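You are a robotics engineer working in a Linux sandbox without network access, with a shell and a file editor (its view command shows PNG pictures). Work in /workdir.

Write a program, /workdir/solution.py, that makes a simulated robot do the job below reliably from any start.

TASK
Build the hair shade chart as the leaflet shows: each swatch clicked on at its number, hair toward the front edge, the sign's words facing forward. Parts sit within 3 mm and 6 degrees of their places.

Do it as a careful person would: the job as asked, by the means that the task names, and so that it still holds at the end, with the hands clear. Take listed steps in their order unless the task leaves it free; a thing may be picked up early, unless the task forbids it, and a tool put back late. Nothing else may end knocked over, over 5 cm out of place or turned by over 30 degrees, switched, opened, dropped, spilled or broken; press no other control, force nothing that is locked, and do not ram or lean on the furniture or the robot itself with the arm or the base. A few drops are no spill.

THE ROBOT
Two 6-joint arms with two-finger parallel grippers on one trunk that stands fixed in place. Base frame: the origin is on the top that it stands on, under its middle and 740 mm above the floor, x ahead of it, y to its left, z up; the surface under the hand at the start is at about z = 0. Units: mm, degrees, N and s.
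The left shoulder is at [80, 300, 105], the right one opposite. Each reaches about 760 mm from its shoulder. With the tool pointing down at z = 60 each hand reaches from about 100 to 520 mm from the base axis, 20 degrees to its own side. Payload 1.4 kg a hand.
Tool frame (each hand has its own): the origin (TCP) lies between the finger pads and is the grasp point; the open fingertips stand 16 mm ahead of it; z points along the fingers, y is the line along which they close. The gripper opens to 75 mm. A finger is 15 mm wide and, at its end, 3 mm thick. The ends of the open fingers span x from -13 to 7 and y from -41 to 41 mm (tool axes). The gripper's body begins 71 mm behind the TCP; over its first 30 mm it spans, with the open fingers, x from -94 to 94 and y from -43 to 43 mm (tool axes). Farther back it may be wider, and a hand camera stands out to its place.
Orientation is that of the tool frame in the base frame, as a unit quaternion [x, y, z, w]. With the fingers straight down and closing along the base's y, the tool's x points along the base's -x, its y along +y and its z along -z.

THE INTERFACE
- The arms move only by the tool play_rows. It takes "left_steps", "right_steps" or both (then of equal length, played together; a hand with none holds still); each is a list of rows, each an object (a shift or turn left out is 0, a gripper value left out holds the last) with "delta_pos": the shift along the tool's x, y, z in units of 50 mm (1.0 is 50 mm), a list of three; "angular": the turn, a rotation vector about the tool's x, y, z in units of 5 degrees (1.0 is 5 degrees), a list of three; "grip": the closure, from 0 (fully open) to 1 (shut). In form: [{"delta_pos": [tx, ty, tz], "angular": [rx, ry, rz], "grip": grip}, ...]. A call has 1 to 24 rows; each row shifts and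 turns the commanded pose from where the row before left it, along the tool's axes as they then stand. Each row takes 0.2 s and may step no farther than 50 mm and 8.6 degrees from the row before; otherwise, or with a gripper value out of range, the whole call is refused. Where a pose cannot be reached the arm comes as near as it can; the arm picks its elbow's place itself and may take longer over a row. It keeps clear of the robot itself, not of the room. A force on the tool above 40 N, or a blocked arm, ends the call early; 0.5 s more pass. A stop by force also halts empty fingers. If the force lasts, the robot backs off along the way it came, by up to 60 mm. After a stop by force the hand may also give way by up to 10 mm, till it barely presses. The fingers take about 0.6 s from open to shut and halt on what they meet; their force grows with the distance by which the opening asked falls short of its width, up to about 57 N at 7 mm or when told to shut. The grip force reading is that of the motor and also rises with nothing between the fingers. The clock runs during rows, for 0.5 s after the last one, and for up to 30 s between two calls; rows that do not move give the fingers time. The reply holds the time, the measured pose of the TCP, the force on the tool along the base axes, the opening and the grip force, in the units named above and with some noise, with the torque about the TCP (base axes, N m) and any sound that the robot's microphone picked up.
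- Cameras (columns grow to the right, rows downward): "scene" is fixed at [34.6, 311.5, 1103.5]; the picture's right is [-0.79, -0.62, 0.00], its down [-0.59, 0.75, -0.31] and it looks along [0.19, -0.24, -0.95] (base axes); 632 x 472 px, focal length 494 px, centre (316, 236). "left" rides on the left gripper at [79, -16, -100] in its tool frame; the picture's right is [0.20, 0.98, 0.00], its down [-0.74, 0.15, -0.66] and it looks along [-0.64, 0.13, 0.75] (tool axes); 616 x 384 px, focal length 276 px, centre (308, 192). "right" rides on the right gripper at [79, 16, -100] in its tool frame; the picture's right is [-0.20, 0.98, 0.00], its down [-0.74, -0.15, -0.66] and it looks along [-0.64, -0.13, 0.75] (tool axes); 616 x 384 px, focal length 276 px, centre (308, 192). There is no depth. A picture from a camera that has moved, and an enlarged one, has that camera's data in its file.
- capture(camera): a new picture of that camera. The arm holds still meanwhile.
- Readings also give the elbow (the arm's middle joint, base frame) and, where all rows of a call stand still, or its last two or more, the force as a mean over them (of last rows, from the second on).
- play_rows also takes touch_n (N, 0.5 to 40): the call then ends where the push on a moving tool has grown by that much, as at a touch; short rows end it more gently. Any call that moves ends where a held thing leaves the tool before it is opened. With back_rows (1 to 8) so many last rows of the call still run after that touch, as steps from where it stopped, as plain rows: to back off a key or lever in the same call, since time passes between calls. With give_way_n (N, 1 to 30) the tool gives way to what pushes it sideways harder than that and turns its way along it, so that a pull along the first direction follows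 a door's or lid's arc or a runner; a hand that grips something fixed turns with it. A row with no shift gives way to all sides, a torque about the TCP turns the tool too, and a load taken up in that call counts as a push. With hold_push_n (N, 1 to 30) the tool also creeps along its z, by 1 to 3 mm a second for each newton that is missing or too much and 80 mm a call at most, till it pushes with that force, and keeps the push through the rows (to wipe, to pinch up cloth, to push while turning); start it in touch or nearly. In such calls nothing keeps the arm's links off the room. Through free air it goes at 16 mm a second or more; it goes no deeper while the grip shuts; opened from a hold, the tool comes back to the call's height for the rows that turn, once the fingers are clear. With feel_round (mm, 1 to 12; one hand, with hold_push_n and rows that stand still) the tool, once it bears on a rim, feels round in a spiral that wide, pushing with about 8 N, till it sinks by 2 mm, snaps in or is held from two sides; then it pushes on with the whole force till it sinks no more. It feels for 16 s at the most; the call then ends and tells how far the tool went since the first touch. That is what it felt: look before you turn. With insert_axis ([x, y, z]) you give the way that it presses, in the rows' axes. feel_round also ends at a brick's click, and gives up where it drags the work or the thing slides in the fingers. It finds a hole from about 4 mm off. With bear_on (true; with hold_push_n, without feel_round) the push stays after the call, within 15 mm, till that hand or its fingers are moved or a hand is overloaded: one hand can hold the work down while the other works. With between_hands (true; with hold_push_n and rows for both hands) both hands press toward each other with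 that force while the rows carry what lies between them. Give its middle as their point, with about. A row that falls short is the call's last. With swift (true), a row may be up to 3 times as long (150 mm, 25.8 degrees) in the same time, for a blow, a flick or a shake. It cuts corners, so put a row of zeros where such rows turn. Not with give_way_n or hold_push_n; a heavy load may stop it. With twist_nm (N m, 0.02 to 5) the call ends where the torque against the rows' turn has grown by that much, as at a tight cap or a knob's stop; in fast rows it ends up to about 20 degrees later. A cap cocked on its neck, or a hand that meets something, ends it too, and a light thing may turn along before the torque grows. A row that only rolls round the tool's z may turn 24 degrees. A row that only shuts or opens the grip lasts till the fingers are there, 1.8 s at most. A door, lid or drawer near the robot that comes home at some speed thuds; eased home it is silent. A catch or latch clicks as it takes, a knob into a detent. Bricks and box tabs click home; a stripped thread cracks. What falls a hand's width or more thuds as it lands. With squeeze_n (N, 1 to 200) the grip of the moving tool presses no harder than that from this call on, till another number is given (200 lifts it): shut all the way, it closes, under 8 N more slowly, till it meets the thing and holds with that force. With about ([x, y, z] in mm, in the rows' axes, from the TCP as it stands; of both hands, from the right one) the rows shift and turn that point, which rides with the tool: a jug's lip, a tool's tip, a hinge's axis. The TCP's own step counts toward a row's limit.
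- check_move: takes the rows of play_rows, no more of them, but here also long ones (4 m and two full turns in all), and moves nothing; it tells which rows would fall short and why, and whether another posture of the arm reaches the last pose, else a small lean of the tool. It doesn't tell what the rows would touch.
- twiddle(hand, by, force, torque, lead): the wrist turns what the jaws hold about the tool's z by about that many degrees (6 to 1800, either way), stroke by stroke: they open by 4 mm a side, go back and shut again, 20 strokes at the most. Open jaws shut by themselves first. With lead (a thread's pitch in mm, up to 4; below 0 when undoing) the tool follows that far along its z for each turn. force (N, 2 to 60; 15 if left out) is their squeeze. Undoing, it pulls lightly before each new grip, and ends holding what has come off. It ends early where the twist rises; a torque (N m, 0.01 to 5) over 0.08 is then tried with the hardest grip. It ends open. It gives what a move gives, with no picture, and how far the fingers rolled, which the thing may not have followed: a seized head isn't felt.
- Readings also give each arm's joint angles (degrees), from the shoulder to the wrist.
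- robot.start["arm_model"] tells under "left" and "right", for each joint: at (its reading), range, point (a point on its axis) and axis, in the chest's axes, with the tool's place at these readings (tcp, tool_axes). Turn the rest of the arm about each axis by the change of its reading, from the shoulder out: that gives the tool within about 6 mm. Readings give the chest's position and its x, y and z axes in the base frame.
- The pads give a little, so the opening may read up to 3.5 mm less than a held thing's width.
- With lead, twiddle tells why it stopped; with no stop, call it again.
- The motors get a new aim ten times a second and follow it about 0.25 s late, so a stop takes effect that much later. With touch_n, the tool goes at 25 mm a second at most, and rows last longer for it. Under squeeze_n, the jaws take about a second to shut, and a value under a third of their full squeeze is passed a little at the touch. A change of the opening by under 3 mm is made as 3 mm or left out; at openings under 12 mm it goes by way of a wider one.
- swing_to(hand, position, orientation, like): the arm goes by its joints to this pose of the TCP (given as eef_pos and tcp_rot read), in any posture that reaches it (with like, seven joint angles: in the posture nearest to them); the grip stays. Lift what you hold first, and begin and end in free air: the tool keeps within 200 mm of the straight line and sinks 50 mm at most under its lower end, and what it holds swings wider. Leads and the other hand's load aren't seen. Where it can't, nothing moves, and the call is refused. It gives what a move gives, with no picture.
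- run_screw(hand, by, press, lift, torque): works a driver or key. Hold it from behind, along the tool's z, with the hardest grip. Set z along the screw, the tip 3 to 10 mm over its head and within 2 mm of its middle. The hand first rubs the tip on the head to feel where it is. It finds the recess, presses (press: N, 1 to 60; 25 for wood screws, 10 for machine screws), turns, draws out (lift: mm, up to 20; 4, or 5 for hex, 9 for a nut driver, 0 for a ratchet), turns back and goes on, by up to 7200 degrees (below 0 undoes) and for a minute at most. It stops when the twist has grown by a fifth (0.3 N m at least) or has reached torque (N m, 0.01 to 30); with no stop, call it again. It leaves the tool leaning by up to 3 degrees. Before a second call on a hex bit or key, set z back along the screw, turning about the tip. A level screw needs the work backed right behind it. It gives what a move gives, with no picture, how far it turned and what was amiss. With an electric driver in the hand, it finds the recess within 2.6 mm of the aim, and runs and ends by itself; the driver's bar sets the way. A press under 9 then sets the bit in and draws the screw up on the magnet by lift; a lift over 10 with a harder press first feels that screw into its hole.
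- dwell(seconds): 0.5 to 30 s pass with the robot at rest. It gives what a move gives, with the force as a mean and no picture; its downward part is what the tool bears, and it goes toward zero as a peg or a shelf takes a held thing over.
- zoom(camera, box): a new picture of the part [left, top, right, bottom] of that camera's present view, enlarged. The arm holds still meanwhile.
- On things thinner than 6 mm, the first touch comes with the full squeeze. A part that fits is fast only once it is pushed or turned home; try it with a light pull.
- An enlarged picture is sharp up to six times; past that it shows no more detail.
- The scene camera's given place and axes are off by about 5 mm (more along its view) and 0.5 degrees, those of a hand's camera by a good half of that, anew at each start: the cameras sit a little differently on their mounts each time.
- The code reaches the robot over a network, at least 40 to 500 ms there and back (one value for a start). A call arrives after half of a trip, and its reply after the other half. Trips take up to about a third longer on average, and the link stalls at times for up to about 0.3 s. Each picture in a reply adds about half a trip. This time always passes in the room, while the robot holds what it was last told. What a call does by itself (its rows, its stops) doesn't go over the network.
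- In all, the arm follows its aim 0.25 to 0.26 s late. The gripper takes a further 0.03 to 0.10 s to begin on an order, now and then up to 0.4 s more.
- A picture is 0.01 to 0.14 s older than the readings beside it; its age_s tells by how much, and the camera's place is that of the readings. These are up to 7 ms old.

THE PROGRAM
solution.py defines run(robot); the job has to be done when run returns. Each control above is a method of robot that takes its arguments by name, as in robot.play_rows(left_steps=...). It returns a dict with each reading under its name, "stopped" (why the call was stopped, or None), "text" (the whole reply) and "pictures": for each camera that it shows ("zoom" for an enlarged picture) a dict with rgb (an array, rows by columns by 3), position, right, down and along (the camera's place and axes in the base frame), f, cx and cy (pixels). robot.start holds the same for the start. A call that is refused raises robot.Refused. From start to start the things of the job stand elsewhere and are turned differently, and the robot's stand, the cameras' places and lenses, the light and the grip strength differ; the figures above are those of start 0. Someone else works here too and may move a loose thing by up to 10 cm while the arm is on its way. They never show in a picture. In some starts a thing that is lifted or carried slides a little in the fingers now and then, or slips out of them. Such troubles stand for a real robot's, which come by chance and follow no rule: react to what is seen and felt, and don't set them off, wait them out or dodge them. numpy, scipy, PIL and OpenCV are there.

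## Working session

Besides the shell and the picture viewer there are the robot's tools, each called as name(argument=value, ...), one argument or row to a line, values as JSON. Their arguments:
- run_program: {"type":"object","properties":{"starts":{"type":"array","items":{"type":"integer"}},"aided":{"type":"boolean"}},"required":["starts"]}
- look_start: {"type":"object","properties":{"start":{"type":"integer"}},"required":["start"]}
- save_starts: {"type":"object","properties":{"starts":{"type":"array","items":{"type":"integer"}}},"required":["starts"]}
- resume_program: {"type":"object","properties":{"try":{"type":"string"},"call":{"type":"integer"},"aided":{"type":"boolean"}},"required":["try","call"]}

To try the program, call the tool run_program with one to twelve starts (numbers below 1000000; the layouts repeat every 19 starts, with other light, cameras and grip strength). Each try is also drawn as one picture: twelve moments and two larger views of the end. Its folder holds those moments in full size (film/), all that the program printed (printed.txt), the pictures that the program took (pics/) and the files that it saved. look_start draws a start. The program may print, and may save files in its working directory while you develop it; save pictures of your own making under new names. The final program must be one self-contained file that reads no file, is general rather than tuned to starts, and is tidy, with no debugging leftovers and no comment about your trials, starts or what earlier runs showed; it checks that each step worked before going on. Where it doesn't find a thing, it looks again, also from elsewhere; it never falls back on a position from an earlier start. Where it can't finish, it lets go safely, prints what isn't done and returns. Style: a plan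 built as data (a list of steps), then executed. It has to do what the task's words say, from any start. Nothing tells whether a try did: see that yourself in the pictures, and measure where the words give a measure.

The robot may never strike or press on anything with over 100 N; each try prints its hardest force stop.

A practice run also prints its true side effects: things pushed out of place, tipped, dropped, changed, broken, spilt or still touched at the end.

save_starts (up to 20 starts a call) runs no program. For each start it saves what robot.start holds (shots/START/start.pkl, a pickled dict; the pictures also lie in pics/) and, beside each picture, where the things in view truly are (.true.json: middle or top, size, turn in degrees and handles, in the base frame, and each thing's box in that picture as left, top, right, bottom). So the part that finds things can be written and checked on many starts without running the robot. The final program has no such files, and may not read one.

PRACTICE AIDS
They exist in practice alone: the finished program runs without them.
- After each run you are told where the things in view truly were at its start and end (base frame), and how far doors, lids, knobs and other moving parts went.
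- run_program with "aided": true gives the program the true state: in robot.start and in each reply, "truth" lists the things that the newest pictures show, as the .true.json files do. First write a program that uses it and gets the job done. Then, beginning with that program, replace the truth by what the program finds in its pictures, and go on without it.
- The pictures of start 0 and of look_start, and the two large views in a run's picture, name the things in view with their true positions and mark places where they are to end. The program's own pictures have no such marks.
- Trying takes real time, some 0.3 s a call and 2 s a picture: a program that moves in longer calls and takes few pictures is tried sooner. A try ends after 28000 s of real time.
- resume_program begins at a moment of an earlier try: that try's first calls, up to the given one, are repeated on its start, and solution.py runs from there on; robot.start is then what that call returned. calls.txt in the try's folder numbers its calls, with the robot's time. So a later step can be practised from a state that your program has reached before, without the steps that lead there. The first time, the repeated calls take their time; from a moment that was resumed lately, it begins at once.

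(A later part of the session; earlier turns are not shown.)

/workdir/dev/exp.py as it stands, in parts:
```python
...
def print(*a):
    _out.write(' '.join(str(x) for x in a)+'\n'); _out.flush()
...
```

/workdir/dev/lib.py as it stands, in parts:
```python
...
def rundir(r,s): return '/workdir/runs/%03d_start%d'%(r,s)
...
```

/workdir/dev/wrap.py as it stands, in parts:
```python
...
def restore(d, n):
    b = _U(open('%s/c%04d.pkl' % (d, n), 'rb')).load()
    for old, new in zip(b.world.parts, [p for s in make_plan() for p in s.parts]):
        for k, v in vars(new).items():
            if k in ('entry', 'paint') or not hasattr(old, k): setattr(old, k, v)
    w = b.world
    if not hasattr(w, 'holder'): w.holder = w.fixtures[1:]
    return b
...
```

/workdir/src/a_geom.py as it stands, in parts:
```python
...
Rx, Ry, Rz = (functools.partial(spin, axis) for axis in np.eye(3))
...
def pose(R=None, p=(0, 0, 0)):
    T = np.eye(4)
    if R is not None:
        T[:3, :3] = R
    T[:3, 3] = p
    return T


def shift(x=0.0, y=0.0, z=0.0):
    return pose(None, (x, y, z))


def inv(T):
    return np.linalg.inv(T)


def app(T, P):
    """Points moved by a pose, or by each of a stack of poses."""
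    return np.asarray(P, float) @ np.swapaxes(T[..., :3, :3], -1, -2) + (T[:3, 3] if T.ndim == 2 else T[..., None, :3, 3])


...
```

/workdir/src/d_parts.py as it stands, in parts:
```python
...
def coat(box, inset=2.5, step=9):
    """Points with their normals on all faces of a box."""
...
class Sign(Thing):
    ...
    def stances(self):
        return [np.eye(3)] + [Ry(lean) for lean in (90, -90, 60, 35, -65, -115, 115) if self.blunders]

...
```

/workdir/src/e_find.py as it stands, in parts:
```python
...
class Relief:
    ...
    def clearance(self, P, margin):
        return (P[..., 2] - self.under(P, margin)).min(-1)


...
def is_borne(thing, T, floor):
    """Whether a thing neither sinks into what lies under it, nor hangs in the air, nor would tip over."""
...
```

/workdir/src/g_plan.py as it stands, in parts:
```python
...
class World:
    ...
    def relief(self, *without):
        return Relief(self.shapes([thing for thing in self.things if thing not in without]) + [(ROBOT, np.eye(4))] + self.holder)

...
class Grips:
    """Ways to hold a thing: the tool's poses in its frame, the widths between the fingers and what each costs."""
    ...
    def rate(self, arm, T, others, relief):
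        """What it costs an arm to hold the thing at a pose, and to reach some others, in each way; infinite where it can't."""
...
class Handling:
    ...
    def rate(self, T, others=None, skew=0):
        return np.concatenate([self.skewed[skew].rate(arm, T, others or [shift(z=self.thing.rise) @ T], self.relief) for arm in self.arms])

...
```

```bash
cd /workdir && f=runs/042_start643564/out.txt; awk '$1>=490 && $1<=600' $f | grep -v confirm | cut -c1-190 | head -70; ls runs/042_start643564/ | grep -E "s05[0-9][0-9]"
```

```text
494 1136   chart [ 0.04 0.04 0. -0. -0. 0.04] 0.68 3147 [ 0.04 0.04 0. -0. -0. 0.04] 0.68
496 1152 == CHECKPOINT sign real 1567 cpu 154 rss 572
496 1152  move right 1.33 True  [467.05 52.04 32. ] 2 0 grip [ 0. 0.38 -0.92] [ 0. -45. 52.]
499 1157   look right False [ 1.17 -1.84 0.37 0.13 0.08 0.06] sigma [2.13 1.92 1.89 0.49 0.51 0.47] 0.87 297
499 1157   lying sign [ 0.08 0.05 -0. -0.24 -0.21 0.06] [0.39 0.75 0. ]
500 1162    settle [ 0.5 -0.23 0.69 0.21 0.21 0.12] [-0.04 -0.16 0.08 -0.19 0.13 -0.06] [0. 0. 0. 0. 0. 0.]
501 1163   width 2.9
504 1171   look right True [ 0.87 0.97 -0.97 0.01 0.35 0.35] sigma [2.09 2.07 1.89 0.47 0.48 0.46] 0.75 1825
504 1171   in hand sign [ 0.02 -0.15 -0.03 -0.13 -0.02 -0.06] [0.42 0.83 0. ]
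505 1175    settle [-2.83 -0.29 2.42 0.19 -0.55 0.28] [ 0.01 -0.13 -0.29 -0.05 -0.42 -0.04] [-0.01 -0.06 0.03 -0.07 0.05 -0.02]
506 1175   look right True [-1.3 0.94 -0.5 -0.01 -0.08 0.25] sigma [1.35 1.27 1.36 0.35 0.35 0.33] 0.75 1948
506 1175   in hand sign [-0.07 0.2 0.07 -0.14 -0.13 0.15] [0.43 0.72 0. ]
506 1175   aim [[-1.28 -0.53 -2.93] [-0.56 -0.27 -4.62]]
507 1179    settle [-2.77 -0.73 3.31 0.15 -0.43 0.14] [-0.05 0.02 -0.77 0.41 -0.34 -0.01] [-0.01 -0.1 -0.09 -0.08 -0.17 -0.04]
507 1179   aim [[-0.96 -1.24 -3.97] [-0.73 -1.04 -5.4 ]]
512 1203   DOWN [[ 0.21 0.06 33.54] [ 0.58 0.07 33.76]] [0.4 1. 0.5]
514 1209   DOWN [[ 0.77 5.2 2.81] [-0.33 5.09 7.81]] [-1.2 -0.5 0.2]
515 1215    settle [ 2.45 1. -3.92 -0.16 -0.01 -0.28] [ 0.03 -0.27 1.48 -1.07 -0.06 0.24] [-0.03 -0.1 -0.59 0.13 -0.33 -0.04]
516 1215   look right True [-1.01 0.62 -0.44 0.02 0.02 0.08] sigma [1.21 1.14 1.22 0.31 0.31 0.3 ] 0.75 2027
516 1215   in hand sign [-0.07 0.21 0.07 -0.13 -0.13 0.16] [0.43 0.7 0. ]
516 1215   slid? sign [-3.37 -0.26 4.06 -0.31 0.21 0.04] [0.43 0.72 0. ]
516 1215   aim [[1.2 0.49 4.69] [0.7 0.51 4.47]]
519 1223    settle [ 1.16 0.72 -0.76 0.03 -0.16 -0.09] [-0.07 -0.39 1.01 -0.69 -0.15 0.07] [-0.03 -0.1 -0.59 0.13 -0.33 -0.04]
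519 1223   aim [[0.79 0.45 1.36] [0.46 0.51 0.82]]
524 1246   DOWN [[ 0.78 0.31 33.45] [ 0.34 0.3 33.22]] [0.1 0.9 0. ]
526 1253   DOWN [[ 0.46 5.23 2.03] [-0.45 5.13 7.38]] [-0.9 0.1 0.5]
527 1258    settle [ 0.45 0.37 -1.42 -0.47 -0.32 -0.06] [-0.08 0.32 -0.06 0.12 -0.51 -0.19] [-0.05 -0.3 0.1 -0.31 -0.39 -0.02]
528 1258   look right True [ 0.04 -0.37 0.07 -0.13 0.02 0.02] sigma [1.12 1.07 1.15 0.29 0.29 0.28] 0.75 1990
528 1258   in hand sign [-0.12 0.17 0.12 -0.15 -0.19 0.17] [0.42 0.84 0. ]
528 1258   aim [[ 1.38 -1.53 1.63] [ 1.78 -1.34 0.34]]
529 1262    settle [-1.07 0.33 1.41 0.41 -0.05 0.27] [ 0.07 -0.49 0.45 -0.46 0.14 0.02] [-0.08 -0.16 0.08 -0.26 -0.68 -0.08]
529 1262   aim [[-0.26 -0.26 -1.72] [ 0.05 -0.23 -1.88]]
533 1285   DOWN [[ 0.68 0.14 32.26] [ 0.48 0.13 32.37]] [-0.1 -0.7 -0.7]
535 1292   DOWN [[ 0.98 5.22 2.65] [-0.13 5.11 7.79]] [-0.2 -0.2 1. ]
536 1297    settle [-1.17 0.9 1.81 -0.09 0.02 -0.03] [ 0.04 -0.1 -0.34 0.52 -0.01 0.03] [-0.05 -0.43 0.33 -0.52 -0.63 -0.07]
537 1297   look right True [-0.16 -0.05 -0.2 -0.05 0.07 -0.04] sigma [1.08 1.03 1.1 0.28 0.28 0.27] 0.75 1984
537 1297   in hand sign [-0.13 0.15 0.13 -0.16 -0.21 0.17] [0.42 0.87 0. ]
537 1297   aim [[ 0.72 0.17 -2.27] [ 0.96 0.2 -2.43]]
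542 1322   DOWN [[-0.37 0.58 32.56] [-0.5 0.58 32.37]] [ 0.8 -0.5 -0.3]
544 1329   DOWN [[ 0.74 5.38 2.74] [-0.47 5.27 7.64]] [ 1.3 -0.5 0.9]
545 1334    settle [ 0.91 -0.14 -1.04 0.22 -0.03 -0.14] [-0. -0.32 0.85 -0.79 0.07 0.25] [-0.04 -0.47 0.17 -0.21 -0.63 -0.06]
546 1334   look right True [-0.11 0.15 -0.05 0.04 0.04 0.06] sigma [1.06 1.01 1.07 0.27 0.27 0.26] 0.75 1996
546 1334   in hand sign [-0.15 0.13 0.15 -0.19 -0.23 0.17] [0.42 0.89 0. ]
546 1334   aim [[-0.16 0.12 1.45] [-1.01 0.11 1.33]]
551 1359   DOWN [[-0.01 3.92 34.8 ] [ 0.03 3.92 34.89]] [-0.1 0.3 -0.1]
553 1366   DOWN [[-0.14 6.19 2.42] [-1.41 6.08 7.25]] [-1.2 -0.8 0.7]
554 1371    settle [ 0.13 -0.82 1.23 -0.17 -0.15 -0.13] [-0.18 0.3 -0.64 0.55 -0.24 -0.13] [-0.04 -0.61 0.74 -0.73 -0.61 0.02]
555 1371   look right True [ 0.31 -0.24 0.05 -0.06 0.06 0. ] sigma [1.03 0.99 1.04 0.26 0.26 0.26] 0.75 1979
555 1371   in hand sign [-0.1 0.18 0.1 -0.14 -0.18 0.18] [0.42 0.82 0. ]
555 1371   aim [[-0.31 0.2 -0.95] [-0.48 0.25 -1.38]]
559 1395   DOWN [[ 0.66 -1.5 33.91] [-0.02 -1.53 34.42]] [ 0.2 0.9 -0.1]
561 1402   DOWN [[1.38 3.16 2.23] [0.06 3.05 7.2 ]] [0.6 0.6 0.8]
562 1407    settle [ 0.46 -0.52 -0.55 -0.01 0.04 -0.15] [-0.02 0.11 -0.05 -0.02 0.03 0.11] [-0.1 -0.48 0.34 -0.4 -0.69 -0.02]
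563 1407   look right True [-0.42 0.27 -0.3 0.02 -0.04 0.03] sigma [1.02 0.98 1.03 0.26 0.26 0.25] 0.75 1992
563 1407   in hand sign [-0.07 0.21 0.07 -0.13 -0.14 0.16] [0.42 0.7 0. ]
563 1407   aim [[-0.73 1.07 0.67] [-1.24 0.96 1.29]]
564 1411    settle [-1.22 0.9 1.12 0.03 -0.14 0.09] [ 0.06 -0.25 0.12 -0. -0.1 0.03] [-0.11 -0.44 0.32 -0.41 -0.68 0.02]
564 1411   aim [[ 0.8 -0.61 -1.5 ] [ 1.04 -0.54 -1.95]]
568 1434   DOWN [[ 2.24 1.06 36.18] [ 1.13 1.02 36.58]] [-1.2 0.3 -0.6]
570 1440   DOWN [[ 1.18 5.09 2.19] [-0.06 4.97 7.66]] [-0.4 0.1 0.5]
571 1446    settle [ 0.56 0.27 -1.79 -0.42 0.03 -0.12] [ 0.02 0.39 -0.26 0.31 -0.15 -0.07] [-0.09 -0.53 0.36 -0.41 -0.72 0.03]
572 1446   look right True [-0.13 -0.16 0.06 0.01 0.03 0.09] sigma [1. 0.97 1.01 0.26 0.25 0.25] 0.75 1986
572 1446   in hand sign [-0.19 0.14 0.19 -0.16 -0.26 0.17] [0.42 0.87 0. ]
572 1446   aim [[ 1.14 -0.96 1.94] [ 1.15 -0.89 1.41]]
576 1469   DOWN [[-1.43 4.07 34.9 ] [-1.5 4.04 37.68]] [ 0.4 1.3 -0.3]
576 1469 SETBACK it does not go in
581 1478   look right False [-0.39 -0.57 -0.19 -0.02 -0.19 0.04] sigma [1.55 1.33 1.41 0.35 0.43 0.35] 0.91 250
597 1496   chart [-0. -0.04 0. -0. -0. -0.02] 0.68 3147 [-0. -0.04 0. -0. -0. -0.02] 0.68
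597 1496   hunt sign [ 377.3 -277.66 8. ] -179 90 [0.51 0.65 1.2 0.25]
599 1517 == CHECKPOINT sign real 2329 cpu 171 rss 572
s0504_held.jpg
s0506_held.jpg
s0516_held.jpg
s0528_held.jpg
s0537_held.jpg
s0546_held.jpg
s0555_held.jpg
s0563_held.jpg
s0572_held.jpg
s0597_survey.jpg
```

```bash
cd /workdir && f=runs/042_start792159/out.txt; awk '$1>=570 && $1<=632' $f | grep -v confirm | cut -c1-190 | head -70; ls runs/042_start792159/ | grep -E "s0[56][0-9][0-9]"; cat dev/m.py
```

```text
578 1252   chart [ 0.05 0.01 0. 0. -0. 0. ] 0.68 3137 [ 0.05 0.01 0. 0. -0. 0. ] 0.68
580 1267 == CHECKPOINT sign real 1773 cpu 148 rss 464
580 1267  move right 0.83 True  [449.26 48.62 32. ] 1 0 grip [ 0. 0.61 -0.79] [ 0. -45. 52.]
583 1273   look right False [ 0.16 0.35 1.35 0.12 0.1 -0.12] sigma [2.22 2.08 1.93 0.49 0.49 0.5 ] 0.52 2541
583 1273   lying sign [ 0.69 2.86 0.05 0.55 -1.24 0.16] [0.35 0.79 0. ]
584 1278    settle [-0.64 0.25 0.23 -0.33 -0.19 0.12] [-0.03 -0.32 0.49 -0.61 0.13 0.12] [0. 0. 0. 0. 0. 0.]
585 1279   width 2.8
586 1281    !! {'stopped': 'stopped in row 7 (right hand): the held thing left the tool; the commanded pose is now the measured one'}
586 1281 SETBACK stopped in row 7 (right hand): the held thing left the tool; the commanded pose is now the measured one
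604 1299   chart [-0. -0. 0. 0. -0. 0.] 0.68 3137 [-0. -0. 0. 0. -0. 0.] 0.68
604 1299   hunt sign [ 446.69 -249.41 13.9 ] -1 0 [0.68 0.78 1.42 0.77]
606 1316 == CHECKPOINT sign real 1836 cpu 156 rss 471
606 1316  move right 1.48 True  [449.26 48.62 32. ] 1 0 grip [ 0. 0.44 -0.9 ] [ 0. -45. 52.]
609 1320   look right False [ 2.85 2.67 -0.89 0.04 -0.22 -0.03] sigma [2.24 2.09 1.94 0.49 0.53 0.5 ] 0.69 309
609 1320   lying sign [ 0.07 2.08 -0.12 -0.15 -0.23 0.07] [0.41 0.95 0. ]
610 1324    settle [-0.11 -0.06 0.45 0.04 0.28 0.21] [ 0.08 -0.1 -0.07 0. 0.25 -0.08] [0. 0. 0. 0. 0. 0.]
611 1326   width 2.8
614 1333   look right True [ 0.85 -0.65 -0.76 -0.21 0.2 0. ] sigma [2.03 2.07 1.88 0.46 0.47 0.48] 0.71 1890
614 1333   in hand sign [-0.58 0.57 0.5 0.31 -0.34 0.31] [0.42 0.83 0. ]
615 1337    settle [-2.73 -0.12 2.73 0.13 -0.55 0.08] [-0.04 -0.22 -0.19 0.01 -0.45 0.11] [ 0.03 -0.04 -0.02 0. 0.09 -0.03]
616 1337   look right True [-0.89 0.53 -0.67 -0.13 -0. 0.04] sigma [1.34 1.27 1.36 0.34 0.34 0.33] 0.72 2005
616 1337   in hand sign [-0.44 0.58 0.38 0.11 -0.24 0.24] [0.42 0.92 0. ]
616 1337   aim [[-0.74 -0.1 -3.13] [-0.86 0.07 -4.44]]
620 1360   DOWN [[-0.03 1.18 34.08] [ 0.18 1.18 35.11]] [-0.1 0.6 -0.3]
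622 1366   DOWN [[ 1.24 3.63 8.61] [ 1.06 3.58 12.81]] [0.1 0.7 3.5]
623 1372    settle [-1.37 -0.96 2.17 0.31 -0.47 0.22] [-0.13 -0.2 0.02 -0.31 -0.32 -0.07] [ 0.01 -0.11 -0.09 0. -0.16 0.01]
624 1372   look right True [-0.13 -0.14 -0.16 -0.03 -0.04 -0.01] sigma [1.19 1.13 1.22 0.31 0.31 0.3 ] 0.72 1986
624 1372   in hand sign [-0.36 0.67 0.31 -0.37 -0.17 -0.01] [0.42 0.9 0. ]
624 1372   aim [[-0.45 -0.69 -2.23] [-0.13 -0.52 -3.4 ]]
628 1395   DOWN [[-0.23 2.78 32.89] [-0.73 2.77 34.02]] [-2.7 -0.9 -0.9]
630 1401   DOWN [[ 1.36 4.63 8.68] [ 0.59 4.52 14.72]] [-0.2 0.2 2.5]
631 1406    settle [-0.34 -0.51 -0.27 -0.06 -0.2 0.05] [-0.03 0.18 -0.17 -0.02 -0.21 -0.07] [-0.03 -0.19 -0.08 -0.13 -0.3 -0.01]
632 1406   look right True [-0.48 0.21 -0.22 -0.08 -0.1 0.03] sigma [1.13 1.08 1.16 0.29 0.29 0.28] 0.72 1999
632 1406   in hand sign [-0.42 0.66 0.35 -0.28 -0.24 0.1 ] [0.42 0.89 0. ]
632 1406   aim [[-1.02 -0.32 0.24] [-0.78 -0.22 -0.43]]
s0502_lying.jpg
s0518_survey.jpg
s0523_lying.jpg
s0528_held.jpg
s0535_lying.jpg
s0540_held.jpg
s0542_held.jpg
s0548_lying.jpg
s0551_lying.jpg
s0557_held.jpg
s0559_held.jpg
s0563_lying.jpg
s0578_survey.jpg
s0583_lying.jpg
s0604_survey.jpg
s0609_lying.jpg
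s0614_held.jpg
s0616_held.jpg
s0624_held.jpg
s0632_held.jpg
s0640_held.jpg
s0648_held.jpg
s0656_held.jpg
s0666_held.jpg
s0675_held.jpg
import sys,cv2,numpy as np
fs=sys.argv[2:]; cols=int(sys.argv[1])
ims=[cv2.imread(f) for f in fs]
for f,i in zip(fs,ims): cv2.putText(i,f.split('/')[-1][:-4],(3,14),0,.5,(0,0,255),1)
h=max(i.shape[0] for i in ims); w=max(i.shape[1] for i in ims)
M=np.zeros((h*((len(ims)+cols-1)//cols),w*cols,3),np.uint8)
for k,i in enumerate(ims): M[k//cols*h:k//cols*h+i.shape[0],k%cols*w:k%cols*w+i.shape[1]]=i
cv2.imwrite('/workdir/v/a.jpg',M,[1,92])
```

```bash
cd /workdir && python dev/m.py 2 runs/042_start643564/s0504_held.jpg runs/042_start643564/s0528_held.jpg runs/042_start792159/s0614_held.jpg runs/042_start792159/s0624_held.jpg; python -c "
import cv2; print(cv2.imread('/workdir/v/a.jpg').shape)"; for r in 040 041 042; do for d in runs/${r}_*; do echo $d; awk '/lying sign/{p=1} p' $d/out.txt | grep -E "DOWN| move " | head -5 | cut -c1-150; grep " move " $d/out.txt | tail -1 | cut -c1-150; done; done
```

```text
(768, 1232, 3)
runs/040_start107500
529 1276   DOWN [[ 0.04 0.78 32.47] [ 0.14 0.77 32.66]] [-0.1 0.2 -1.3]
531 1282   DOWN [[ 0.76 0.69 -1.1 ] [ 0.78 0.68 0.17]] [-1.2 0.8 1.1]
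514 1229  move right 0.55 True  [481.26 48.98 32. ] -3 0 grip [ 0. 0.56 -0.83] [ 0. -45. 52.]
runs/040_start450861
496 1190   DOWN [[-0.19 0.61 33.29] [-0.51 0.61 33.62]] [ 0.3 0.2 -0.3]
498 1197   DOWN [[ 0.53 2.2 -0.71] [-0.1 2.19 0.96]] [-0.3 -0.8 -0.8]
480 1139  move right 1.07 True  [490.5 49.18 32. ] 0 0 grip [ 0. 0.66 -0.75] [ 0. -45. 52.]
runs/040_start458841
548 1231   DOWN [[-0.28 -0.23 33.91] [-1.13 -0.22 33.58]] [ 1.2 0.3 -1. ]
550 1237   DOWN [[ 0.39 0.98 -1.04] [-0.52 0.98 0.08]] [ 0.3 -0.7 1.3]
571 1270  move right 0.7 True  [479.34 -43.53 16. ] 180 0 grip [ 0. -0.5 -0.87] [ 0. 0. 54.]
571 1270  move right 0.7 True  [479.34 -43.53 16. ] 180 0 grip [ 0. -0.5 -0.87] [ 0. 0. 54.]
runs/040_start513238
557 1431   DOWN [[-0.51 0.18 30.14] [-0.33 0.18 30.1 ]] [ 0.9 -0.1 0.3]
559 1437   DOWN [[ 0.47 1.3 -0.12] [ 0.33 1.29 1.25]] [0.7 1.3 2. ]
541 1383  move right 1.17 True  [492.37 55.23 32. ] 0 0 grip [ 0. 0.66 -0.75] [ 0. -45. 52.]
runs/040_start70448
509 1066   DOWN [[-0.71 1.25 34.68] [-0.68 1.25 34.97]] [-0.3 -0.2 0.2]
511 1072   DOWN [[-0.42 1.19 -2.57] [-0.99 1.17 -1.71]] [ 0.1 -0.3 0. ]
494 1021  move right 1.11 True  [467.94 34.66 32. ] 1 0 grip [ 0. 0.38 -0.92] [ 0. -45. 52.]
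runs/040_start760482
521 1251   DOWN [[-0.25 0.36 31.45] [-0.15 0.35 30.92]] [-0.9 0.2 -1.7]
523 1258   DOWN [[ 1.23 2.08 -0.92] [ 0.77 2.08 0.97]] [-0.1 -0.1 1.1]
504 1197  move right 1.64 True  [462.9 92.12 32. ] -1 0 grip [ 0. 0.71 -0.71] [ 0. -45. 52.]
runs/041_start121059
529 1150   DOWN [[ 0.11 0.39 31.99] [ 0.44 0.39 31.84]] [ 0.3 -0.2 -1. ]
531 1157   DOWN [[ 1.84 3.07 -1.54] [ 1.4 3.06 0.9 ]] [ 0.1 0.5 -0.5]
513 1100  move right 1.08 True  [483.05 51.32 32. ] 0 0 grip [ 0. 0.66 -0.75] [ 0. -45. 52.]
runs/041_start263354
511 1241   DOWN [[ 1.22 2.13 36.15] [ 1.13 2.13 37.02]] [2. 0.9 0.4]
513 1248   DOWN [[ 0.84 3.66 -1.98] [ 0.82 3.65 0.09]] [-0.6 -0.4 0.2]
494 1186  move right 0.35 True  [470.47 10.97 32. ] -2 0 grip [ 0. 0.5 -0.87] [ 0. -45. 52.]
runs/041_start513238
533 1139   DOWN [[ 1.05 -0.1 35.91] [ 0.9 -0.1 36.17]] [2.5 2.1 0.9]
535 1145   DOWN [[ 0.34 1.37 -0.1 ] [-0.24 1.37 1. ]] [-0.7 0.2 0.2]
517 1091  move right 1.15 True  [492.43 55.63 32. ] 0 0 grip [ 0. 0.66 -0.75] [ 0. -45. 52.]
runs/041_start638572
510 1124   DOWN [[-2.75 5.33 37.16] [-5.77 5.07 40.07]] [-0.6 1.7 -0.5]
512 1130   DOWN [[-4.21 9.52 -2.34] [-9.45 9.03 2.11]] [-0.7 0.6 -0.8]
515 1133  move left 0.88 True  [461.63 123.01 32. ] 4 0 grip [ 0. -0.56 -0.83] [ 0. 45. 52.]
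531 1184   DOWN [[ 0.53 -0.04 30.74] [ 0.68 -0.03 30.4 ]] [ 0. 0.1 -0.8]
533 1190   DOWN [[ 2.33 -1.41 0.65] [ 2.38 -1.42 -1.68]] [-2.5 -0.9 0.6]
515 1133  move left 0.88 True  [461.63 123.01 32. ] 4 0 grip [ 0. -0.56 -0.83] [ 0. 45. 52.]
runs/041_start732762
490 1088   DOWN [[ 0.38 1.08 34.75] [-0.08 1.11 35.06]] [ 1.9 1.7 -0.5]
492 1095   DOWN [[ 1.43 2.28 -0.78] [ 0.21 2.35 0.76]] [-0.4 -0.3 -1.5]
475 1041  move right 1.02 True  [475.19 50.71 32. ] -4 0 grip [ 0. 0.61 -0.79] [ 0. -45. 52.]
runs/041_start770077
563 1217   DOWN [[ 1.84 1.73 34.89] [ 1.79 1.72 35.89]] [-0.4 -0.1 -1.2]
565 1223   DOWN [[ 4.98 8.36 15.63] [ 2.73 8.17 24.66]] [-1.3 -0.4 2.9]
576 1264   DOWN [[ 1.38 1.29 37.25] [ 2.15 1.26 39.09]] [-0.7 -0.4 0.1]
578 1270   DOWN [[3.29 4.9 4.09] [2.17 4.84 9.48]] [-0.4 -0.2 0.5]
587 1303   DOWN [[ 1.13 1.17 34.36] [ 1.18 1.17 35.1 ]] [ 0.3 -0.3 0.1]
698 1544  move right 1.62 False  [ 343.72 -120.65 123.14] -24 73 grip [-0.95 0.32 0. ] [ 5.5 -25. 31. ]
runs/042_start308463
642 1539   DOWN [[ 0.14 0.78 32.5 ] [ 0.18 0.78 32.7 ]] [-0.4 1.2 0.2]
644 1546   DOWN [[ 0.81 4.14 1.91] [-0.03 4.16 5.2 ]] [-0.3 -1.1 -0.7]
627 1489  move right 0.59 True  [455.91 58.71 32. ] -3 0 grip [ 0. 0.56 -0.83] [ 0. -45. 52.]
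runs/042_start643564
512 1203   DOWN [[ 0.21 0.06 33.54] [ 0.58 0.07 33.76]] [0.4 1. 0.5]
514 1209   DOWN [[ 0.77 5.2 2.81] [-0.33 5.09 7.81]] [-1.2 -0.5 0.2]
524 1246   DOWN [[ 0.78 0.31 33.45] [ 0.34 0.3 33.22]] [0.1 0.9 0. ]
526 1253   DOWN [[ 0.46 5.23 2.03] [-0.45 5.13 7.38]] [-0.9 0.1 0.5]
533 1285   DOWN [[ 0.68 0.14 32.26] [ 0.48 0.13 32.37]] [-0.1 -0.7 -0.7]
599 1517  move right 1.56 False  [ 343.72 -120.65 123.14] -24 73 grip [-0.95 0.32 0. ] [ 5.5 -25. 31. ]
runs/042_start653298
498 1051   DOWN [[ 0.93 0.66 31.06] [ 1.25 0.66 31.67]] [-0.2 -0.4 -1.1]
500 1057   DOWN [[ 0.34 1.81 -1.38] [ 0.23 1.8 0.46]] [-0.4 -0.4 -0.7]
483 1005  move right 0.68 True  [451.03 73.53 32. ] 0 0 grip [ 0. 0.56 -0.83] [ 0. -45. 52.]
runs/042_start770077
528 1148   DOWN [[-0.04 0.81 33.25] [ 0.17 0.8 33.19]] [-1.4 0.3 -0.7]
530 1154   DOWN [[ 0.21 1.76 -1.81] [ 0.27 1.76 -1.09]] [0.6 0.4 1.6]
513 1100  move right 1.64 True  [472.17 90.74 32. ] -1 0 grip [ 0. 0.71 -0.71] [ 0. -45. 52.]
runs/042_start792159
606 1316  move right 1.48 True  [449.26 48.62 32. ] 1 0 grip [ 0. 0.44 -0.9 ] [ 0. -45. 52.]
620 1360   DOWN [[-0.03 1.18 34.08] [ 0.18 1.18 35.11]] [-0.1 0.6 -0.3]
622 1366   DOWN [[ 1.24 3.63 8.61] [ 1.06 3.58 12.81]] [0.1 0.7 3.5]
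628 1395   DOWN [[-0.23 2.78 32.89] [-0.73 2.77 34.02]] [-2.7 -0.9 -0.9]
630 1401   DOWN [[ 1.36 4.63 8.68] [ 0.59 4.52 14.72]] [-0.2 0.2 2.5]
703 1651  move right 1.79 False  [ 318.36 -132.47 123.14] 74 73 grip [ 0.99 -0.13 0. ] [-5.5 0. 31. ]
runs/042_start990099
552 1190  move left 1.46 False  [342.3 62.06 123.14] 24 73 grip [-0.95 -0.32 0. ] [ 5.5 50. 31. ]
579 1293   DOWN [[-0.11 0.97 32.43] [-0.5 0.98 32.72]] [ 0.4 -0.1 -0.8]
581 1300   DOWN [[ 1.04 2.67 -2.54] [ 0.04 2.68 -0.93]] [-1. 0. -0.2]
552 1190  move left 1.46 False  [342.3 62.06 123.14] 24 73 grip [-0.95 -0.32 0. ] [ 5.5 50. 31. ]
```

View /workdir/v/a.jpg

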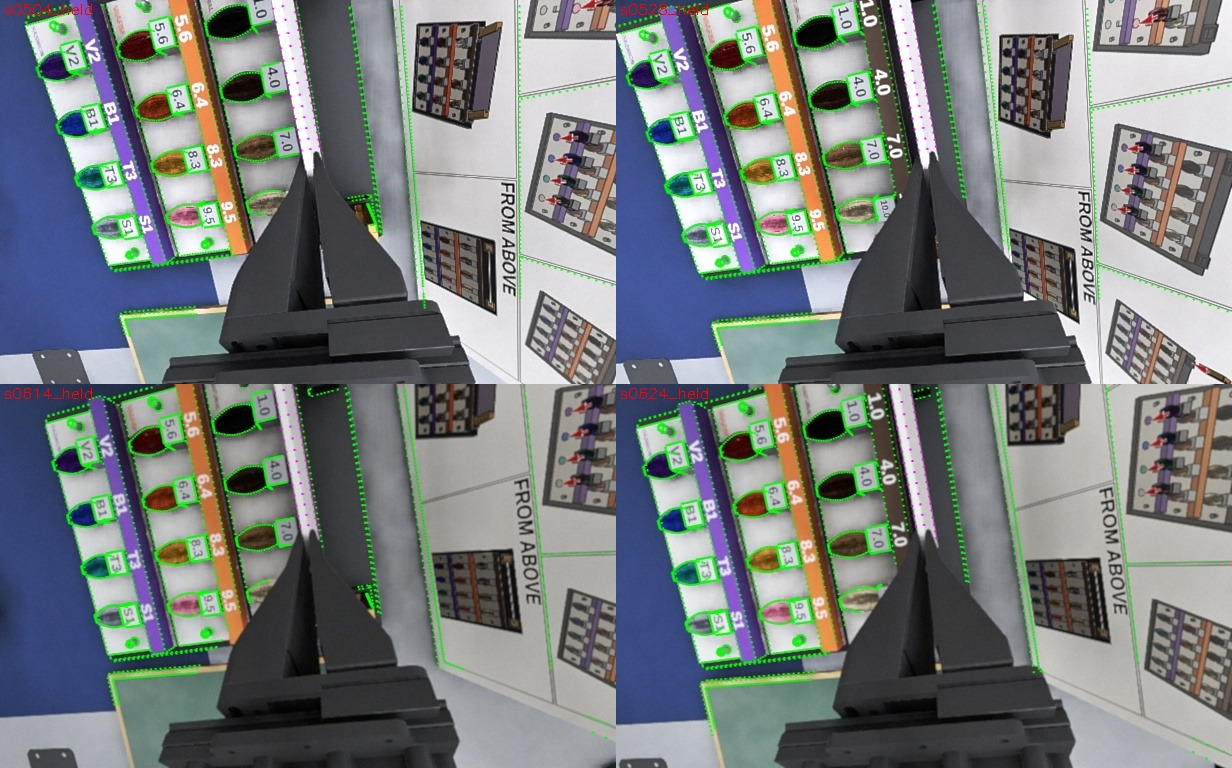

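```bash
cd /workdir && f=runs/042_start792159/out.txt; awk '$1>=38 && $1<=165' $f | grep -v -E "confirm|settle" | cut -c1-170 | head -90; ls runs/042_start792159/ | grep -E "s0[01][0-9][0-9]" | tr '\n' ' '
```

```text
38 93   look left False [ 5.93 20.22 1.34 -0.22 2.05 1.18] sigma [19.3 17.79 15.48 2.94 2.79 2.94] 0.73 1716
40 98   look left False [-0.62 1.34 2.38 0.4 -0.19 -0.24] sigma [3.8 3.79 2.95 0.81 0.84 0.66] 0.74 2165
42 103   look left False [-3.07 -0.13 1.99 -0.09 -0.36 -0.27] sigma [3.58 4.03 3.13 0.75 0.8 0.66] 0.67 2080
42 103   review warm strip [ 0.24 -0.49 0. -0. 0. -0.01] [0.31 0.83 0. 0.45] [432.69 377.04 6. ]
44 106   look left False [ 2.23 1.81 0.26 -0.13 -0.35 0.38] sigma [3.14 3.44 2.52 0.57 0.57 0.56] 0.71 1844
44 106   review left tray [ 0.09 0.29 0. 0. -0. 0.07] [0.38 0.85 0. 0.6 ] [324.9 378.99 -0. ]
44 106   review natural strip [-0.27 -0.34 0. 0. 0. -0.13] [0.47 0.66 0. 0.65] [216.93 380.86 6. ]
44 106   review warm strip [ 0.21 -0.32 -0. -0. 0. 0.1 ] [0.74 0.79 0. 0.95] [432.69 377.04 6. ]
44 106   review fashion strip [ 0.09 -0.22 0. -0. 0. -0.08] [0.52 0.75 0. 0.81] [324.88 378.92 6. ]
46 109   look left False [-1.26 -0.26 1.86 0.03 -0.28 -0.01] sigma [3.49 2.92 2.81 0.61 0.57 0.54] 0.74 1373
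46 109   review left tray [ 0.13 -0.08 -0. -0. 0. 0. ] [0.31 0.88 0. 0.55] [324.99 379.28 -0. ]
46 109   review natural strip [0.33 0.02 0. 0. 0. 0.06] [0.48 0.69 0. 0.6 ] [216.93 380.86 6. ]
46 109   review warm strip [-0.07 0.05 0. 0. 0. 0.04] [0.76 0.68 0. 0.89] [432.69 377.04 6. ]
46 109   review fashion strip [-0.12 0.09 0. 0. 0. 0.01] [0.75 0.71 0. 0.83] [324.88 378.92 6. ]
46 109 == CHECKPOINT natural strip real 203 cpu 48 rss 464
46 109  move left 0.04 True  [385.22 47.78 16. ] 1 0 grip [ 0. -0.13 -0.99] [32.1 0. 12.5]
49 118   look left False [ 1.21 -0.39 -0.21 0.68 0.24 -0. ] sigma [3.59 3.85 2.86 0.81 0.79 0.69] 0.77 1019
49 118   lying natural strip [-0.02 0.01 0.06 -0.04 0.03 -0.04] [0.36 0.8 0. ]
51 124   width 15.2
54 129   look left True [-2.47 -2.97 -1.19 -0.29 -0.68 0.5 ] sigma [2.6 2.52 2.31 0.54 0.54 0.53] 0.55 173
54 129   in hand natural strip [ 0.55 0.22 3.03 -0.38 -0.31 -0.03] [0.48 0.79 0. ]
56 132   look left True [-0.91 0.42 -0.27 -0.31 -0.44 0.14] sigma [1.92 1.44 1.61 0.43 0.46 0.42] 0.55 153
56 132   in hand natural strip [ 0.84 0.19 4.05 -0.51 -0.59 -0.02] [0.48 0.77 0. ]
56 132   aim [[-0.95 2.06 -4.81] [-0.5 2.07 -4.55]]
57 136   aim [[-2.21 -0.87 -3.47] [-1.79 -0.87 -2.58]]
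58 138   aim [[ 0.41 -0.76 3.56] [ 0.47 -0.76 2.56]]
60 145   DOWN [[-0.14 -1.75 11.8 ] [-0.12 -1.78 8.48]] [-1.7 0.7 3.3]
62 148   look left True [-0.82 -0.06 0.03 -0.31 -0.31 0.26] sigma [1.72 1.34 1.49 0.4 0.44 0.38] 0.57 156
62 148   in hand natural strip [ 1.06 0.03 3.35 -0.28 0.49 -0.01] [0.47 0.76 0. ]
62 148   aim [[-0.85 0.57 -4.33] [-1.89 0.49 0.84]]
63 151   aim [[-1.87 0.67 -3.83] [-1.37 0.68 -2.46]]
64 154   aim [[ 0.87 -0.84 3.63] [ 1.25 -0.83 2.77]]
65 156   aim [[-0.14 -0.11 0.52] [ 0.6 -0.09 -0.04]]
67 163   DOWN [[ 1.71 -1.44 12.91] [ 1.16 -1.48 9.11]] [ 0.2 -0.9 4.3]
69 166   look left True [-0.73 0.01 -0.19 -0.2 -0.16 0.3 ] sigma [1.6 1.28 1.42 0.38 0.42 0.36] 0.59 152
69 166   in hand natural strip [ 1.14 -0.03 3.12 -0.16 1.54 -0.01] [0.47 0.75 0. ]
69 166   aim [[ 0.03 0.57 -4.41] [-0.37 0.52 0. ]]
70 172   DOWN [[ 1.29 -0.22 12.07] [ 1.4 -0.24 9.07]] [0.1 1.5 3.3]
72 176   look left True [-0.8 0.13 0.39 -0.07 -0.2 0.05] sigma [1.51 1.27 1.37 0.36 0.4 0.35] 0.57 154
72 176   in hand natural strip [ 1.21 -0.04 3.01 -0.09 2.39 -0. ] [0.47 0.73 0. ]
72 176   aim [[-0.79 1. 0.74] [-0.17 1.01 2.62]]
73 179   aim [[-0.55 0.4 -1.78] [-0.51 0.4 -1.14]]
74 184   DOWN [[-0.35 -0.84 12.94] [-0.49 -0.86 10.25]] [ 1.3 -1.5 3.7]
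76 187   look left True [-0.54 -0.19 0.37 -0.1 -0.07 0.22] sigma [1.46 1.23 1.33 0.35 0.39 0.34] 0.56 154
76 187   in hand natural strip [ 1.26 -0.04 2.87 -0.05 3.04 -0. ] [0.46 0.74 0. ]
76 187   aim [[ 1.13 0.79 -1.77] [-0.08 0.74 1.22]]
77 190   aim [[ 0.23 0.03 0.12] [-0.28 0.02 0.29]]
79 196   DOWN [[ 2.03 0.76 12.65] [ 1.31 0.72 9.8 ]] [-0.7 0. 5.2]
81 200   look left True [-0.79 -0.38 0.43 0.02 -0.13 0.13] sigma [1.41 1.19 1.3 0.34 0.38 0.33] 0.58 145
81 200   in hand natural strip [ 1.39 -0.02 2.63 0.02 3.74 0.01] [0.46 0.72 0. ]
81 200   aim [[1.52 0.16 0.37] [1.15 0.13 3.24]]
82 203   aim [[ 0.09 0.68 -2.23] [-0.13 0.67 -2.14]]
83 208   DOWN [[ 1.39 -2.71 13.13] [ 1.2 -2.74 9.87]] [0.6 0.6 5. ]
85 212   look left True [-0.24 -0.11 0.32 0. -0.04 0.17] sigma [1.39 1.19 1.29 0.33 0.37 0.32] 0.57 144
85 212   in hand natural strip [ 1.43 -0.01 2.63 0.06 4.41 -0.01] [0.46 0.71 0. ]
85 212   aim [[-1.53 -0.6 -0.59] [-0.85 -0.6 1.38]]
86 215   aim [[ 1.4 0.38 -0.23] [ 2.33 0.39 -0.49]]
87 217   aim [[-0. 0.88 1.04] [-0.73 0.87 1.17]]
89 224   DOWN [[ 5.74 -0.96 12.96] [ 4.94 -1. 9.68]] [-0.3 -0.1 4.8]
91 227   look left True [-0.74 -0.13 1.3 -0.41 -0.36 0.07] sigma [1.38 1.19 1.26 0.33 0.37 0.32] 0.59 149
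91 227   in hand natural strip [ 1.44 -0.05 2.53 0.11 5.03 0.02] [0.46 0.7 0. ]
91 227   aim [[-0.3 -0.17 0.75] [ 0.32 -0.18 4.38]]
93 235   DOWN [[-1.91 -2.05 14.37] [-1.58 -2.08 10.52]] [-0.7 -0.6 5.7]
93 235 SETBACK it does not go in
98 243   look left False [ 0.28 -0.63 0.3 0.06 0.04 -0.26] sigma [1.34 1.33 1.3 0.35 0.35 0.34] 0.75 770
116 264   chart [ 0.07 0.01 -0. -0. -0. -0.01] 0.65 998 [ 0.07 0.01 -0. -0. -0. -0.01] 0.65
118 278 == CHECKPOINT natural strip real 429 cpu 57 rss 464
118 278  move left 0.75 True  [385.28 47.79 16. ] 1 0 grip [ 0. -0.13 -0.99] [32.1 0. 12.5]
121 284   look left False [-0.31 0.18 -0.08 -0.02 0.01 0.22] sigma [1.15 1.14 1.16 0.31 0.31 0.3 ] 0.65 995
121 284   lying natural strip [ 3.42 -1.59 0.61 0.02 -0.65 0.04] [0.24 0.4 0. ]
121 284   lying natural strip [ 3.11 -23. 0.27 -0.09 -0.24 -0. ] [0.25 0.64 0. ]
121 284   DISMISS natural strip [215.24 380.63 6.06]
121 284 SETBACK it is not where it seemed to be
137 301   chart [-0. -0. -0. 0. -0. 0.] 0.64 998 [-0. -0. -0. 0. -0. 0.] 0.64
137 301   hunt natural strip [219.26 409.69 6. ] -1 0 [0.68 0.69 0. 0.27]
139 318 == CHECKPOINT natural strip real 474 cpu 65 rss 464
139 318  move left 1.32 True  [385.28 47.79 16. ] 1 0 grip [ 0. -0.26 -0.97] [32.1 0. 12.5]
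142 322   look left False [ 0.17 2.83 -0.23 -0.74 0.38 -0.37] sigma [3.04 3.12 2.22 0.64 0.64 0.57] 0.74 689
142 322   lying natural strip [ 0.29 -0.32 0.82 -0.21 -0.2 0.01] [0.36 0.65 0. ]
144 328   width 15.6
147 333   look left True [ 1.72 -0.52 -0.45 -0.34 0.13 0.06] sigma [2.53 2.56 1.9 0.53 0.55 0.5 ] 0.6 179
147 333   in hand natural strip [-0.15 -0.29 2.29 0.27 -0.74 0.05] [0.46 0.69 0. ]
149 337   look left True [ 0.41 -0.36 0.6 -0.08 0.14 0.01] sigma [1.81 1.38 1.64 0.43 0.47 0.4 ] 0.59 180
149 337   in hand natural strip [-0. -0.2 2.35 0.36 -0.96 0.22] [0.46 0.71 0. ]
149 337   aim [[-1.92 2.21 -4.8 ] [-0.98 2.19 -0.78]]
150 340   aim [[-1.18 2.35 -5.45] [-1.65 2.33 -3.29]]
151 343   aim [[-0.26 0.79 -1.43] [-0.24 0.79 -0.2 ]]
152 349   DOWN [[-0.01 0.64 -0.58] [ 0.53 0.65 -0.56]] [-0.7 0.8 1.1]
155 352   look left True [-0.06 -1.37 0.28 -0.15 -0.03 -0.06] sigma [1.6 1.26 1.55 0.4 0.43 0.36] 0.63 172
155 352   lying natural strip [-0.85 0.56 -1.21 0.05 0.18 0.02] [0.44 0.66 0. ]
s0016_survey.jpg s0021_cal.jpg s0023_cal.jpg s0025_cal.jpg s0027_cal.jpg s0034_cal.jpg s0038_cal.jpg s0040_cal.jpg s0042_cal.jpg s0044_cal.jpg s0046_cal.jpg s0049_lying.jpg s0054_held.jpg s0056_held.jpg s0062_held.jpg s0069_held.jpg s0072_held.jpg s0076_held.jpg s0081_held.jpg s0085_held.jpg s0091_held.jpg s0116_survey.jpg s0121_lying.jpg s0137_survey.jpg s0142_lying.jpg s0147_held.jpg s0149_held.jpg s0155_lying.jpg s0158_lying.jpg s0164_held.jpg s0166_held.jpg s0171_lying.jpg s0173_lying.jpg s0179_held.jpg s0181_held.jpg s0186_lying.jpg 
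```

```bash
cd /workdir && f=runs/042_start770077/out.txt; awk '$1>=38 && $1<=80' $f | grep -v -E "confirm|settle" | cut -c1-170 | head -30; ls runs/042_start770077/ | grep -E "s00[0-9][0-9]" | tr '\n' ' '
```

```text
39 98   look left False [ 0.09 0.72 0.37 -0.12 -0.28 0.27] sigma [3.18 3.39 2.45 0.57 0.58 0.56] 0.72 1824
39 98   review left tray [ 0.13 0.38 0. 0. -0. 0.06] [0.38 0.83 0. 0.62] [329.89 381.45 -0. ]
39 98   review natural strip [-0.17 -0.16 0. 0. 0. 0.07] [0.49 0.66 0. 0.69] [221.64 380.82 6. ]
39 98   review warm strip [ 0.05 -0.25 -0. 0. 0. 0.12] [0.72 0.79 0. 0.95] [437.8 381.86 6. ]
39 98   review fashion strip [ 0.09 -0.15 0. 0. 0. 0.02] [0.61 0.74 0. 0.87] [329.76 381.37 6. ]
41 101   look left False [-0.64 0.29 1.44 0.1 -0.5 0.03] sigma [3.6 2.93 2.79 0.61 0.58 0.55] 0.72 1391
41 101   review left tray [ 0.13 0. 0. -0. 0. 0.01] [0.33 0.87 0. 0.57] [329.89 381.45 -0. ]
41 101   review natural strip [ 0.47 0.01 0. 0. 0. -0.01] [0.49 0.71 0. 0.6 ] [221.64 380.82 6. ]
41 101   review warm strip [-0.11 0.09 0. 0. 0. 0.03] [0.75 0.68 0. 0.82] [437.8 381.86 6. ]
41 101   review fashion strip [-0.21 -0.07 0. 0. 0. 0.05] [0.77 0.66 0. 0.84] [329.76 381.37 6. ]
41 101 == CHECKPOINT natural strip real 204 cpu 49 rss 601
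41 101  move left 0.02 True  [408.36 91.81 16. ] -1 0 grip [ 0. -0.13 -0.99] [32.1 0. 12.5]
44 109   look left False [ 0.18 -1.53 -0.04 0.43 0.04 -0.04] sigma [3.57 3.76 2.84 0.81 0.78 0.68] 0.62 932
44 109   lying natural strip [ 8.17 -1.24 0.58 0.04 -1.17 -0.23] [0.24 0.42 0. ]
44 109   lying natural strip [ 8.29 -22.4 0.2 0.24 -0.64 -0.19] [0.25 0.58 0. ]
44 109   DISMISS natural strip [221.64 380.82 6. ]
44 109 SETBACK it is not where it seemed to be
59 124   chart [ 0. -0. -0. 0. 0. -0.] 0.69 997 [ 0. -0. -0. 0. 0. -0.] 0.69
59 124   hunt natural strip [229.9 410.13 6. ] 0 0 [0.66 0.73 0. 0.29]
61 140 == CHECKPOINT natural strip real 250 cpu 58 rss 601
61 140  move left 0.59 True  [408.36 91.81 16. ] -1 0 grip [ 0. -0.13 -0.99] [32.1 0. 12.5]
64 144   look left False [ 0.38 2.04 -0.47 -0.3 -0.04 -0.18] sigma [3.07 3.18 2.08 0.64 0.63 0.52] 0.76 667
64 144   lying natural strip [ 0.39 -0.38 0.96 -0.3 -0.45 -0.05] [0.39 0.7 0. ]
66 150   width 15.6
69 155   look left True [ 2.35 0.04 -1.08 -0.09 0.24 0.12] sigma [2.68 2.62 2.18 0.55 0.57 0.52] 0.6 185
69 155   in hand natural strip [ 0.83 0.01 -0.17 -0.01 -0.4 0.24] [0.43 0.74 0. ]
71 158   look left True [-0.04 -0.39 -0.88 -0.02 0.15 -0.01] sigma [1.86 1.41 1.78 0.46 0.48 0.4 ] 0.6 175
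71 158   in hand natural strip [ 0.81 0.03 -0.12 0. -0.35 0.24] [0.42 0.72 0. ]
71 158   aim [[-2.66 1.38 -4.13] [-2.05 1.36 -2.46]]
72 161   aim [[-1.27 1.56 -3.53] [-1.27 1.55 -1.87]]
s0016_survey.jpg s0021_cal.jpg s0023_cal.jpg s0025_cal.jpg s0027_cal.jpg s0029_cal.jpg s0033_cal.jpg s0035_cal.jpg s0037_cal.jpg s0039_cal.jpg s0041_cal.jpg s0044_lying.jpg s0059_survey.jpg s0064_lying.jpg s0069_held.jpg s0071_held.jpg s0077_lying.jpg s0080_lying.jpg s0086_held.jpg s0088_held.jpg s0093_lying.jpg s0095_lying.jpg 
```

```bash
cd /workdir && python dev/m.py 2 runs/042_start792159/s0049_lying.jpg runs/042_start792159/s0054_held.jpg runs/042_start792159/s0076_held.jpg runs/042_start792159/s0149_held.jpg; cat dev/t38.py
```

```text
exec(open('/workdir/dev/lib.py').read())
import multiprocessing as mp
LOG=[]
def note(*a): LOG.append(a)
def spy(*a): pass
class A: pass
def one(rs):
    r,s=rs; out=[]
    try: X=sights(r,s,'held','sign')
    except Exception as e: return []
    arm=None; last=None
    for x in X:
        v=sview(x); w,thing=sworld(x)
        if arm is None or (x['n']-last>16 or gap(x['first'],arm.orig)[1]>25): arm=A(); arm.first_hold=arm.orig=x['first']
        last=x['n']; arm.held=thing; arm.tool=x['tool']; LOG.clear(); t=time.process_time()
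        try: Eyes(None,[],w).in_hand(v,arm,FORCE); res=''
        except Setback: res='SETBACK'
        slid=any('SLID' in l[0] for l in LOG)
        if slid or res or (len(LOG)>1 and LOG[1][3][1]>LOG[0][3][1]+.05) or LOG[0][3][1]<.5: out.append(f"{x['id']} {LOG[0][3][1]:.2f} "+(f"{LOG[1][2]} {LOG[1][3][1]:.2f}" if len(LOG)>1 else '')+f" {'SLID' if slid else ''} {res} {time.process_time()-t:.1f}s")
    return out
FORCE=len(sys.argv)>1
R=[(int(d.split('/')[-1][:3]),int(d.split('start')[-1])) for d in sorted(glob.glob('/workdir/runs/0[34]*_*'))]
with mp.Pool(4) as p:
    for o in p.imap(one,R):
        for l in o: print(l)
```

View /workdir/v/a.jpg

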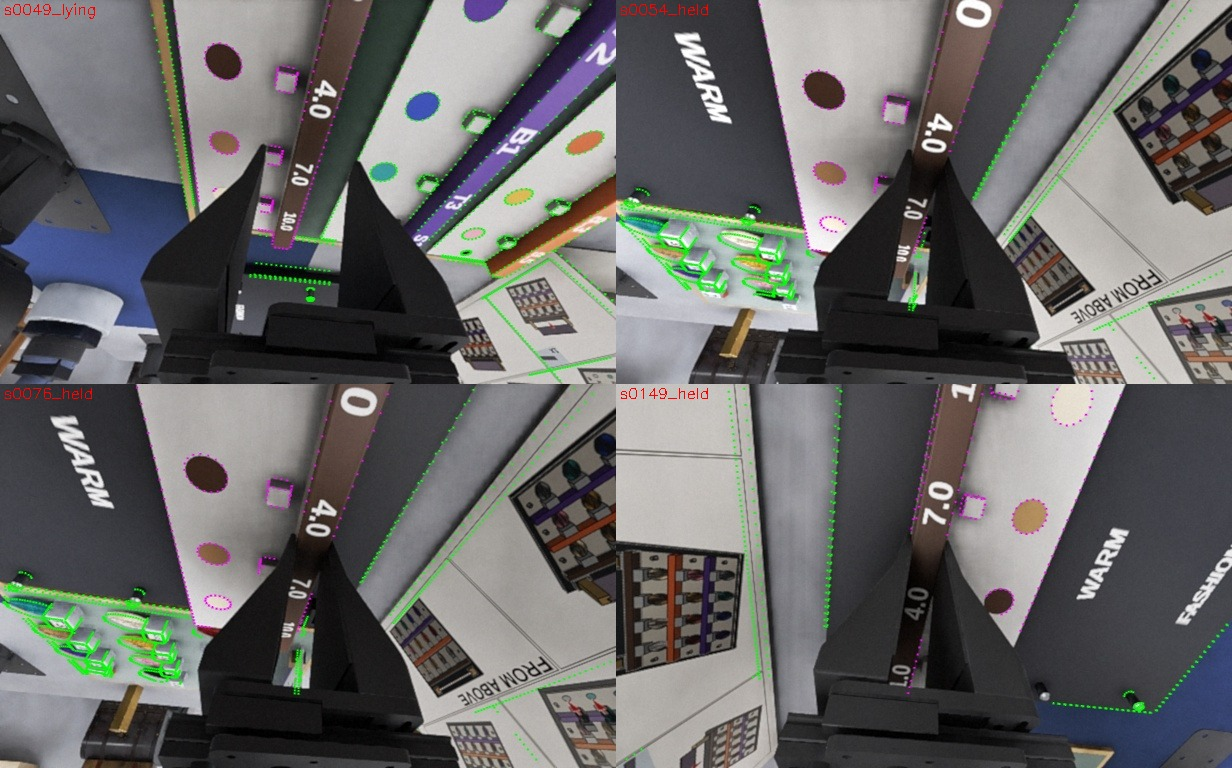

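```bash
cd /workdir && cat > dev/t43.py <<'E'
exec(open('/workdir/dev/lib.py').read())
import multiprocessing as mp
d=rundir(42,308463)
b=restore(d,280); b=b[0] if isinstance(b,tuple) else b
w=b.world
name=sys.argv[1]
s=[p for p in w.parts if p.name==name][0]
floor=w.floor(); relief=w.relief(s)
rng=np.random.default_rng(1); cases=[]
if 'swatch' in name: cases.append((0,s.T))
while len(cases)<int(sys.argv[2]):
    k=rng.integers(len(s.stances)) if rng.random()<.6 else (0 if 'swatch' in name else 1)
    if 'post' in name and k==2: continue
    T=w.base.T@pose(Rz(rng.uniform(0,360) if rng.random()<.6 else rng.choice([0,180])+rng.normal()*8)@s.stances[k],(rng.uniform(-200,150),rng.uniform(-200,-100) if rng.random()<.7 else rng.uniform(-130,130),0))
    P=app(T,np.vstack([coat(bx,0,3)[:,:3] for bx in s.shape.boxes]))
    T=shift(z=-relief.clearance(P,0))@T
    if is_borne(s,T,floor): cases.append((k,T))
old=list(type(s).pinches)
extra=eval(sys.argv[3])
def one(c):
    k,T=c; out=[]
    for pin in [old]+[[e] for e in extra]:
        s.pinches=pin; g=Grips(s,0)
        out.append(min(g.rate(a,T,[shift(z=30)@T],relief).min() for a in b.arms))
    return out
with mp.Pool(2) as p: R=np.array(p.map(one,cases))
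print(R[0]); bad=~np.isfinite(R[:,0])
print('no grip',bad.mean(),'saved by each',np.isfinite(R[bad]).sum(0),'left',(~np.isfinite(R).any(1)).sum(),'of',len(R))
for (k,T),r in zip(cases,R):
    if not np.isfinite(r).any(): print(k,np.round((inv(w.base.T)@T)[:3,3]),np.round(app(inv(w.base.T)@T,s.middle)))
E
time python dev/t43.py "swatch 8.3" 400 "[((-1,0,13),1,22,2),((0,0,16.8),0,19,6),((-1,0,17),1,22,2),((0,6,8.5),2,17,2),((0,-6,8.5),2,17,2),((0,11.5,8.5),2,17,2),((0,-11.5,8.5),2,17,2),((-1,0,4),1,22,2),((-20,0,5),0,59,2)]" | tail -40
```

```text
[inf 2.1 6.  2.1 inf inf inf inf inf inf]
no grip 0.0925 saved by each [ 0  9 25 10  1  2  2  4  6 17] left 0 of 400
real	0m30.373s
user	0m56.535s
sys	0m0.181s
```

```bash
cd /workdir && time python dev/t43.py "right post" 300 "[((4,0,40),1,18,2),((-4,0,40),1,18,2),((0,0,35),2,70,6),((0,0,63),0,18,2),((0,0,63),1,18,2),((0,0,7),1,18,2)]" | tail -30
```

```text
[ 0.04 10.17  2.     inf   inf  2.03  2.17]
no grip 0.04666666666666667 saved by each [ 0  0  3 11  0  3  2] left 2 of 300
1 [  31. -142.    9.] [  66. -145.    9.]
1 [ 113. -140.    9.] [ 147. -144.    9.]
real	0m20.036s
user	0m38.222s
sys	0m0.116s
```

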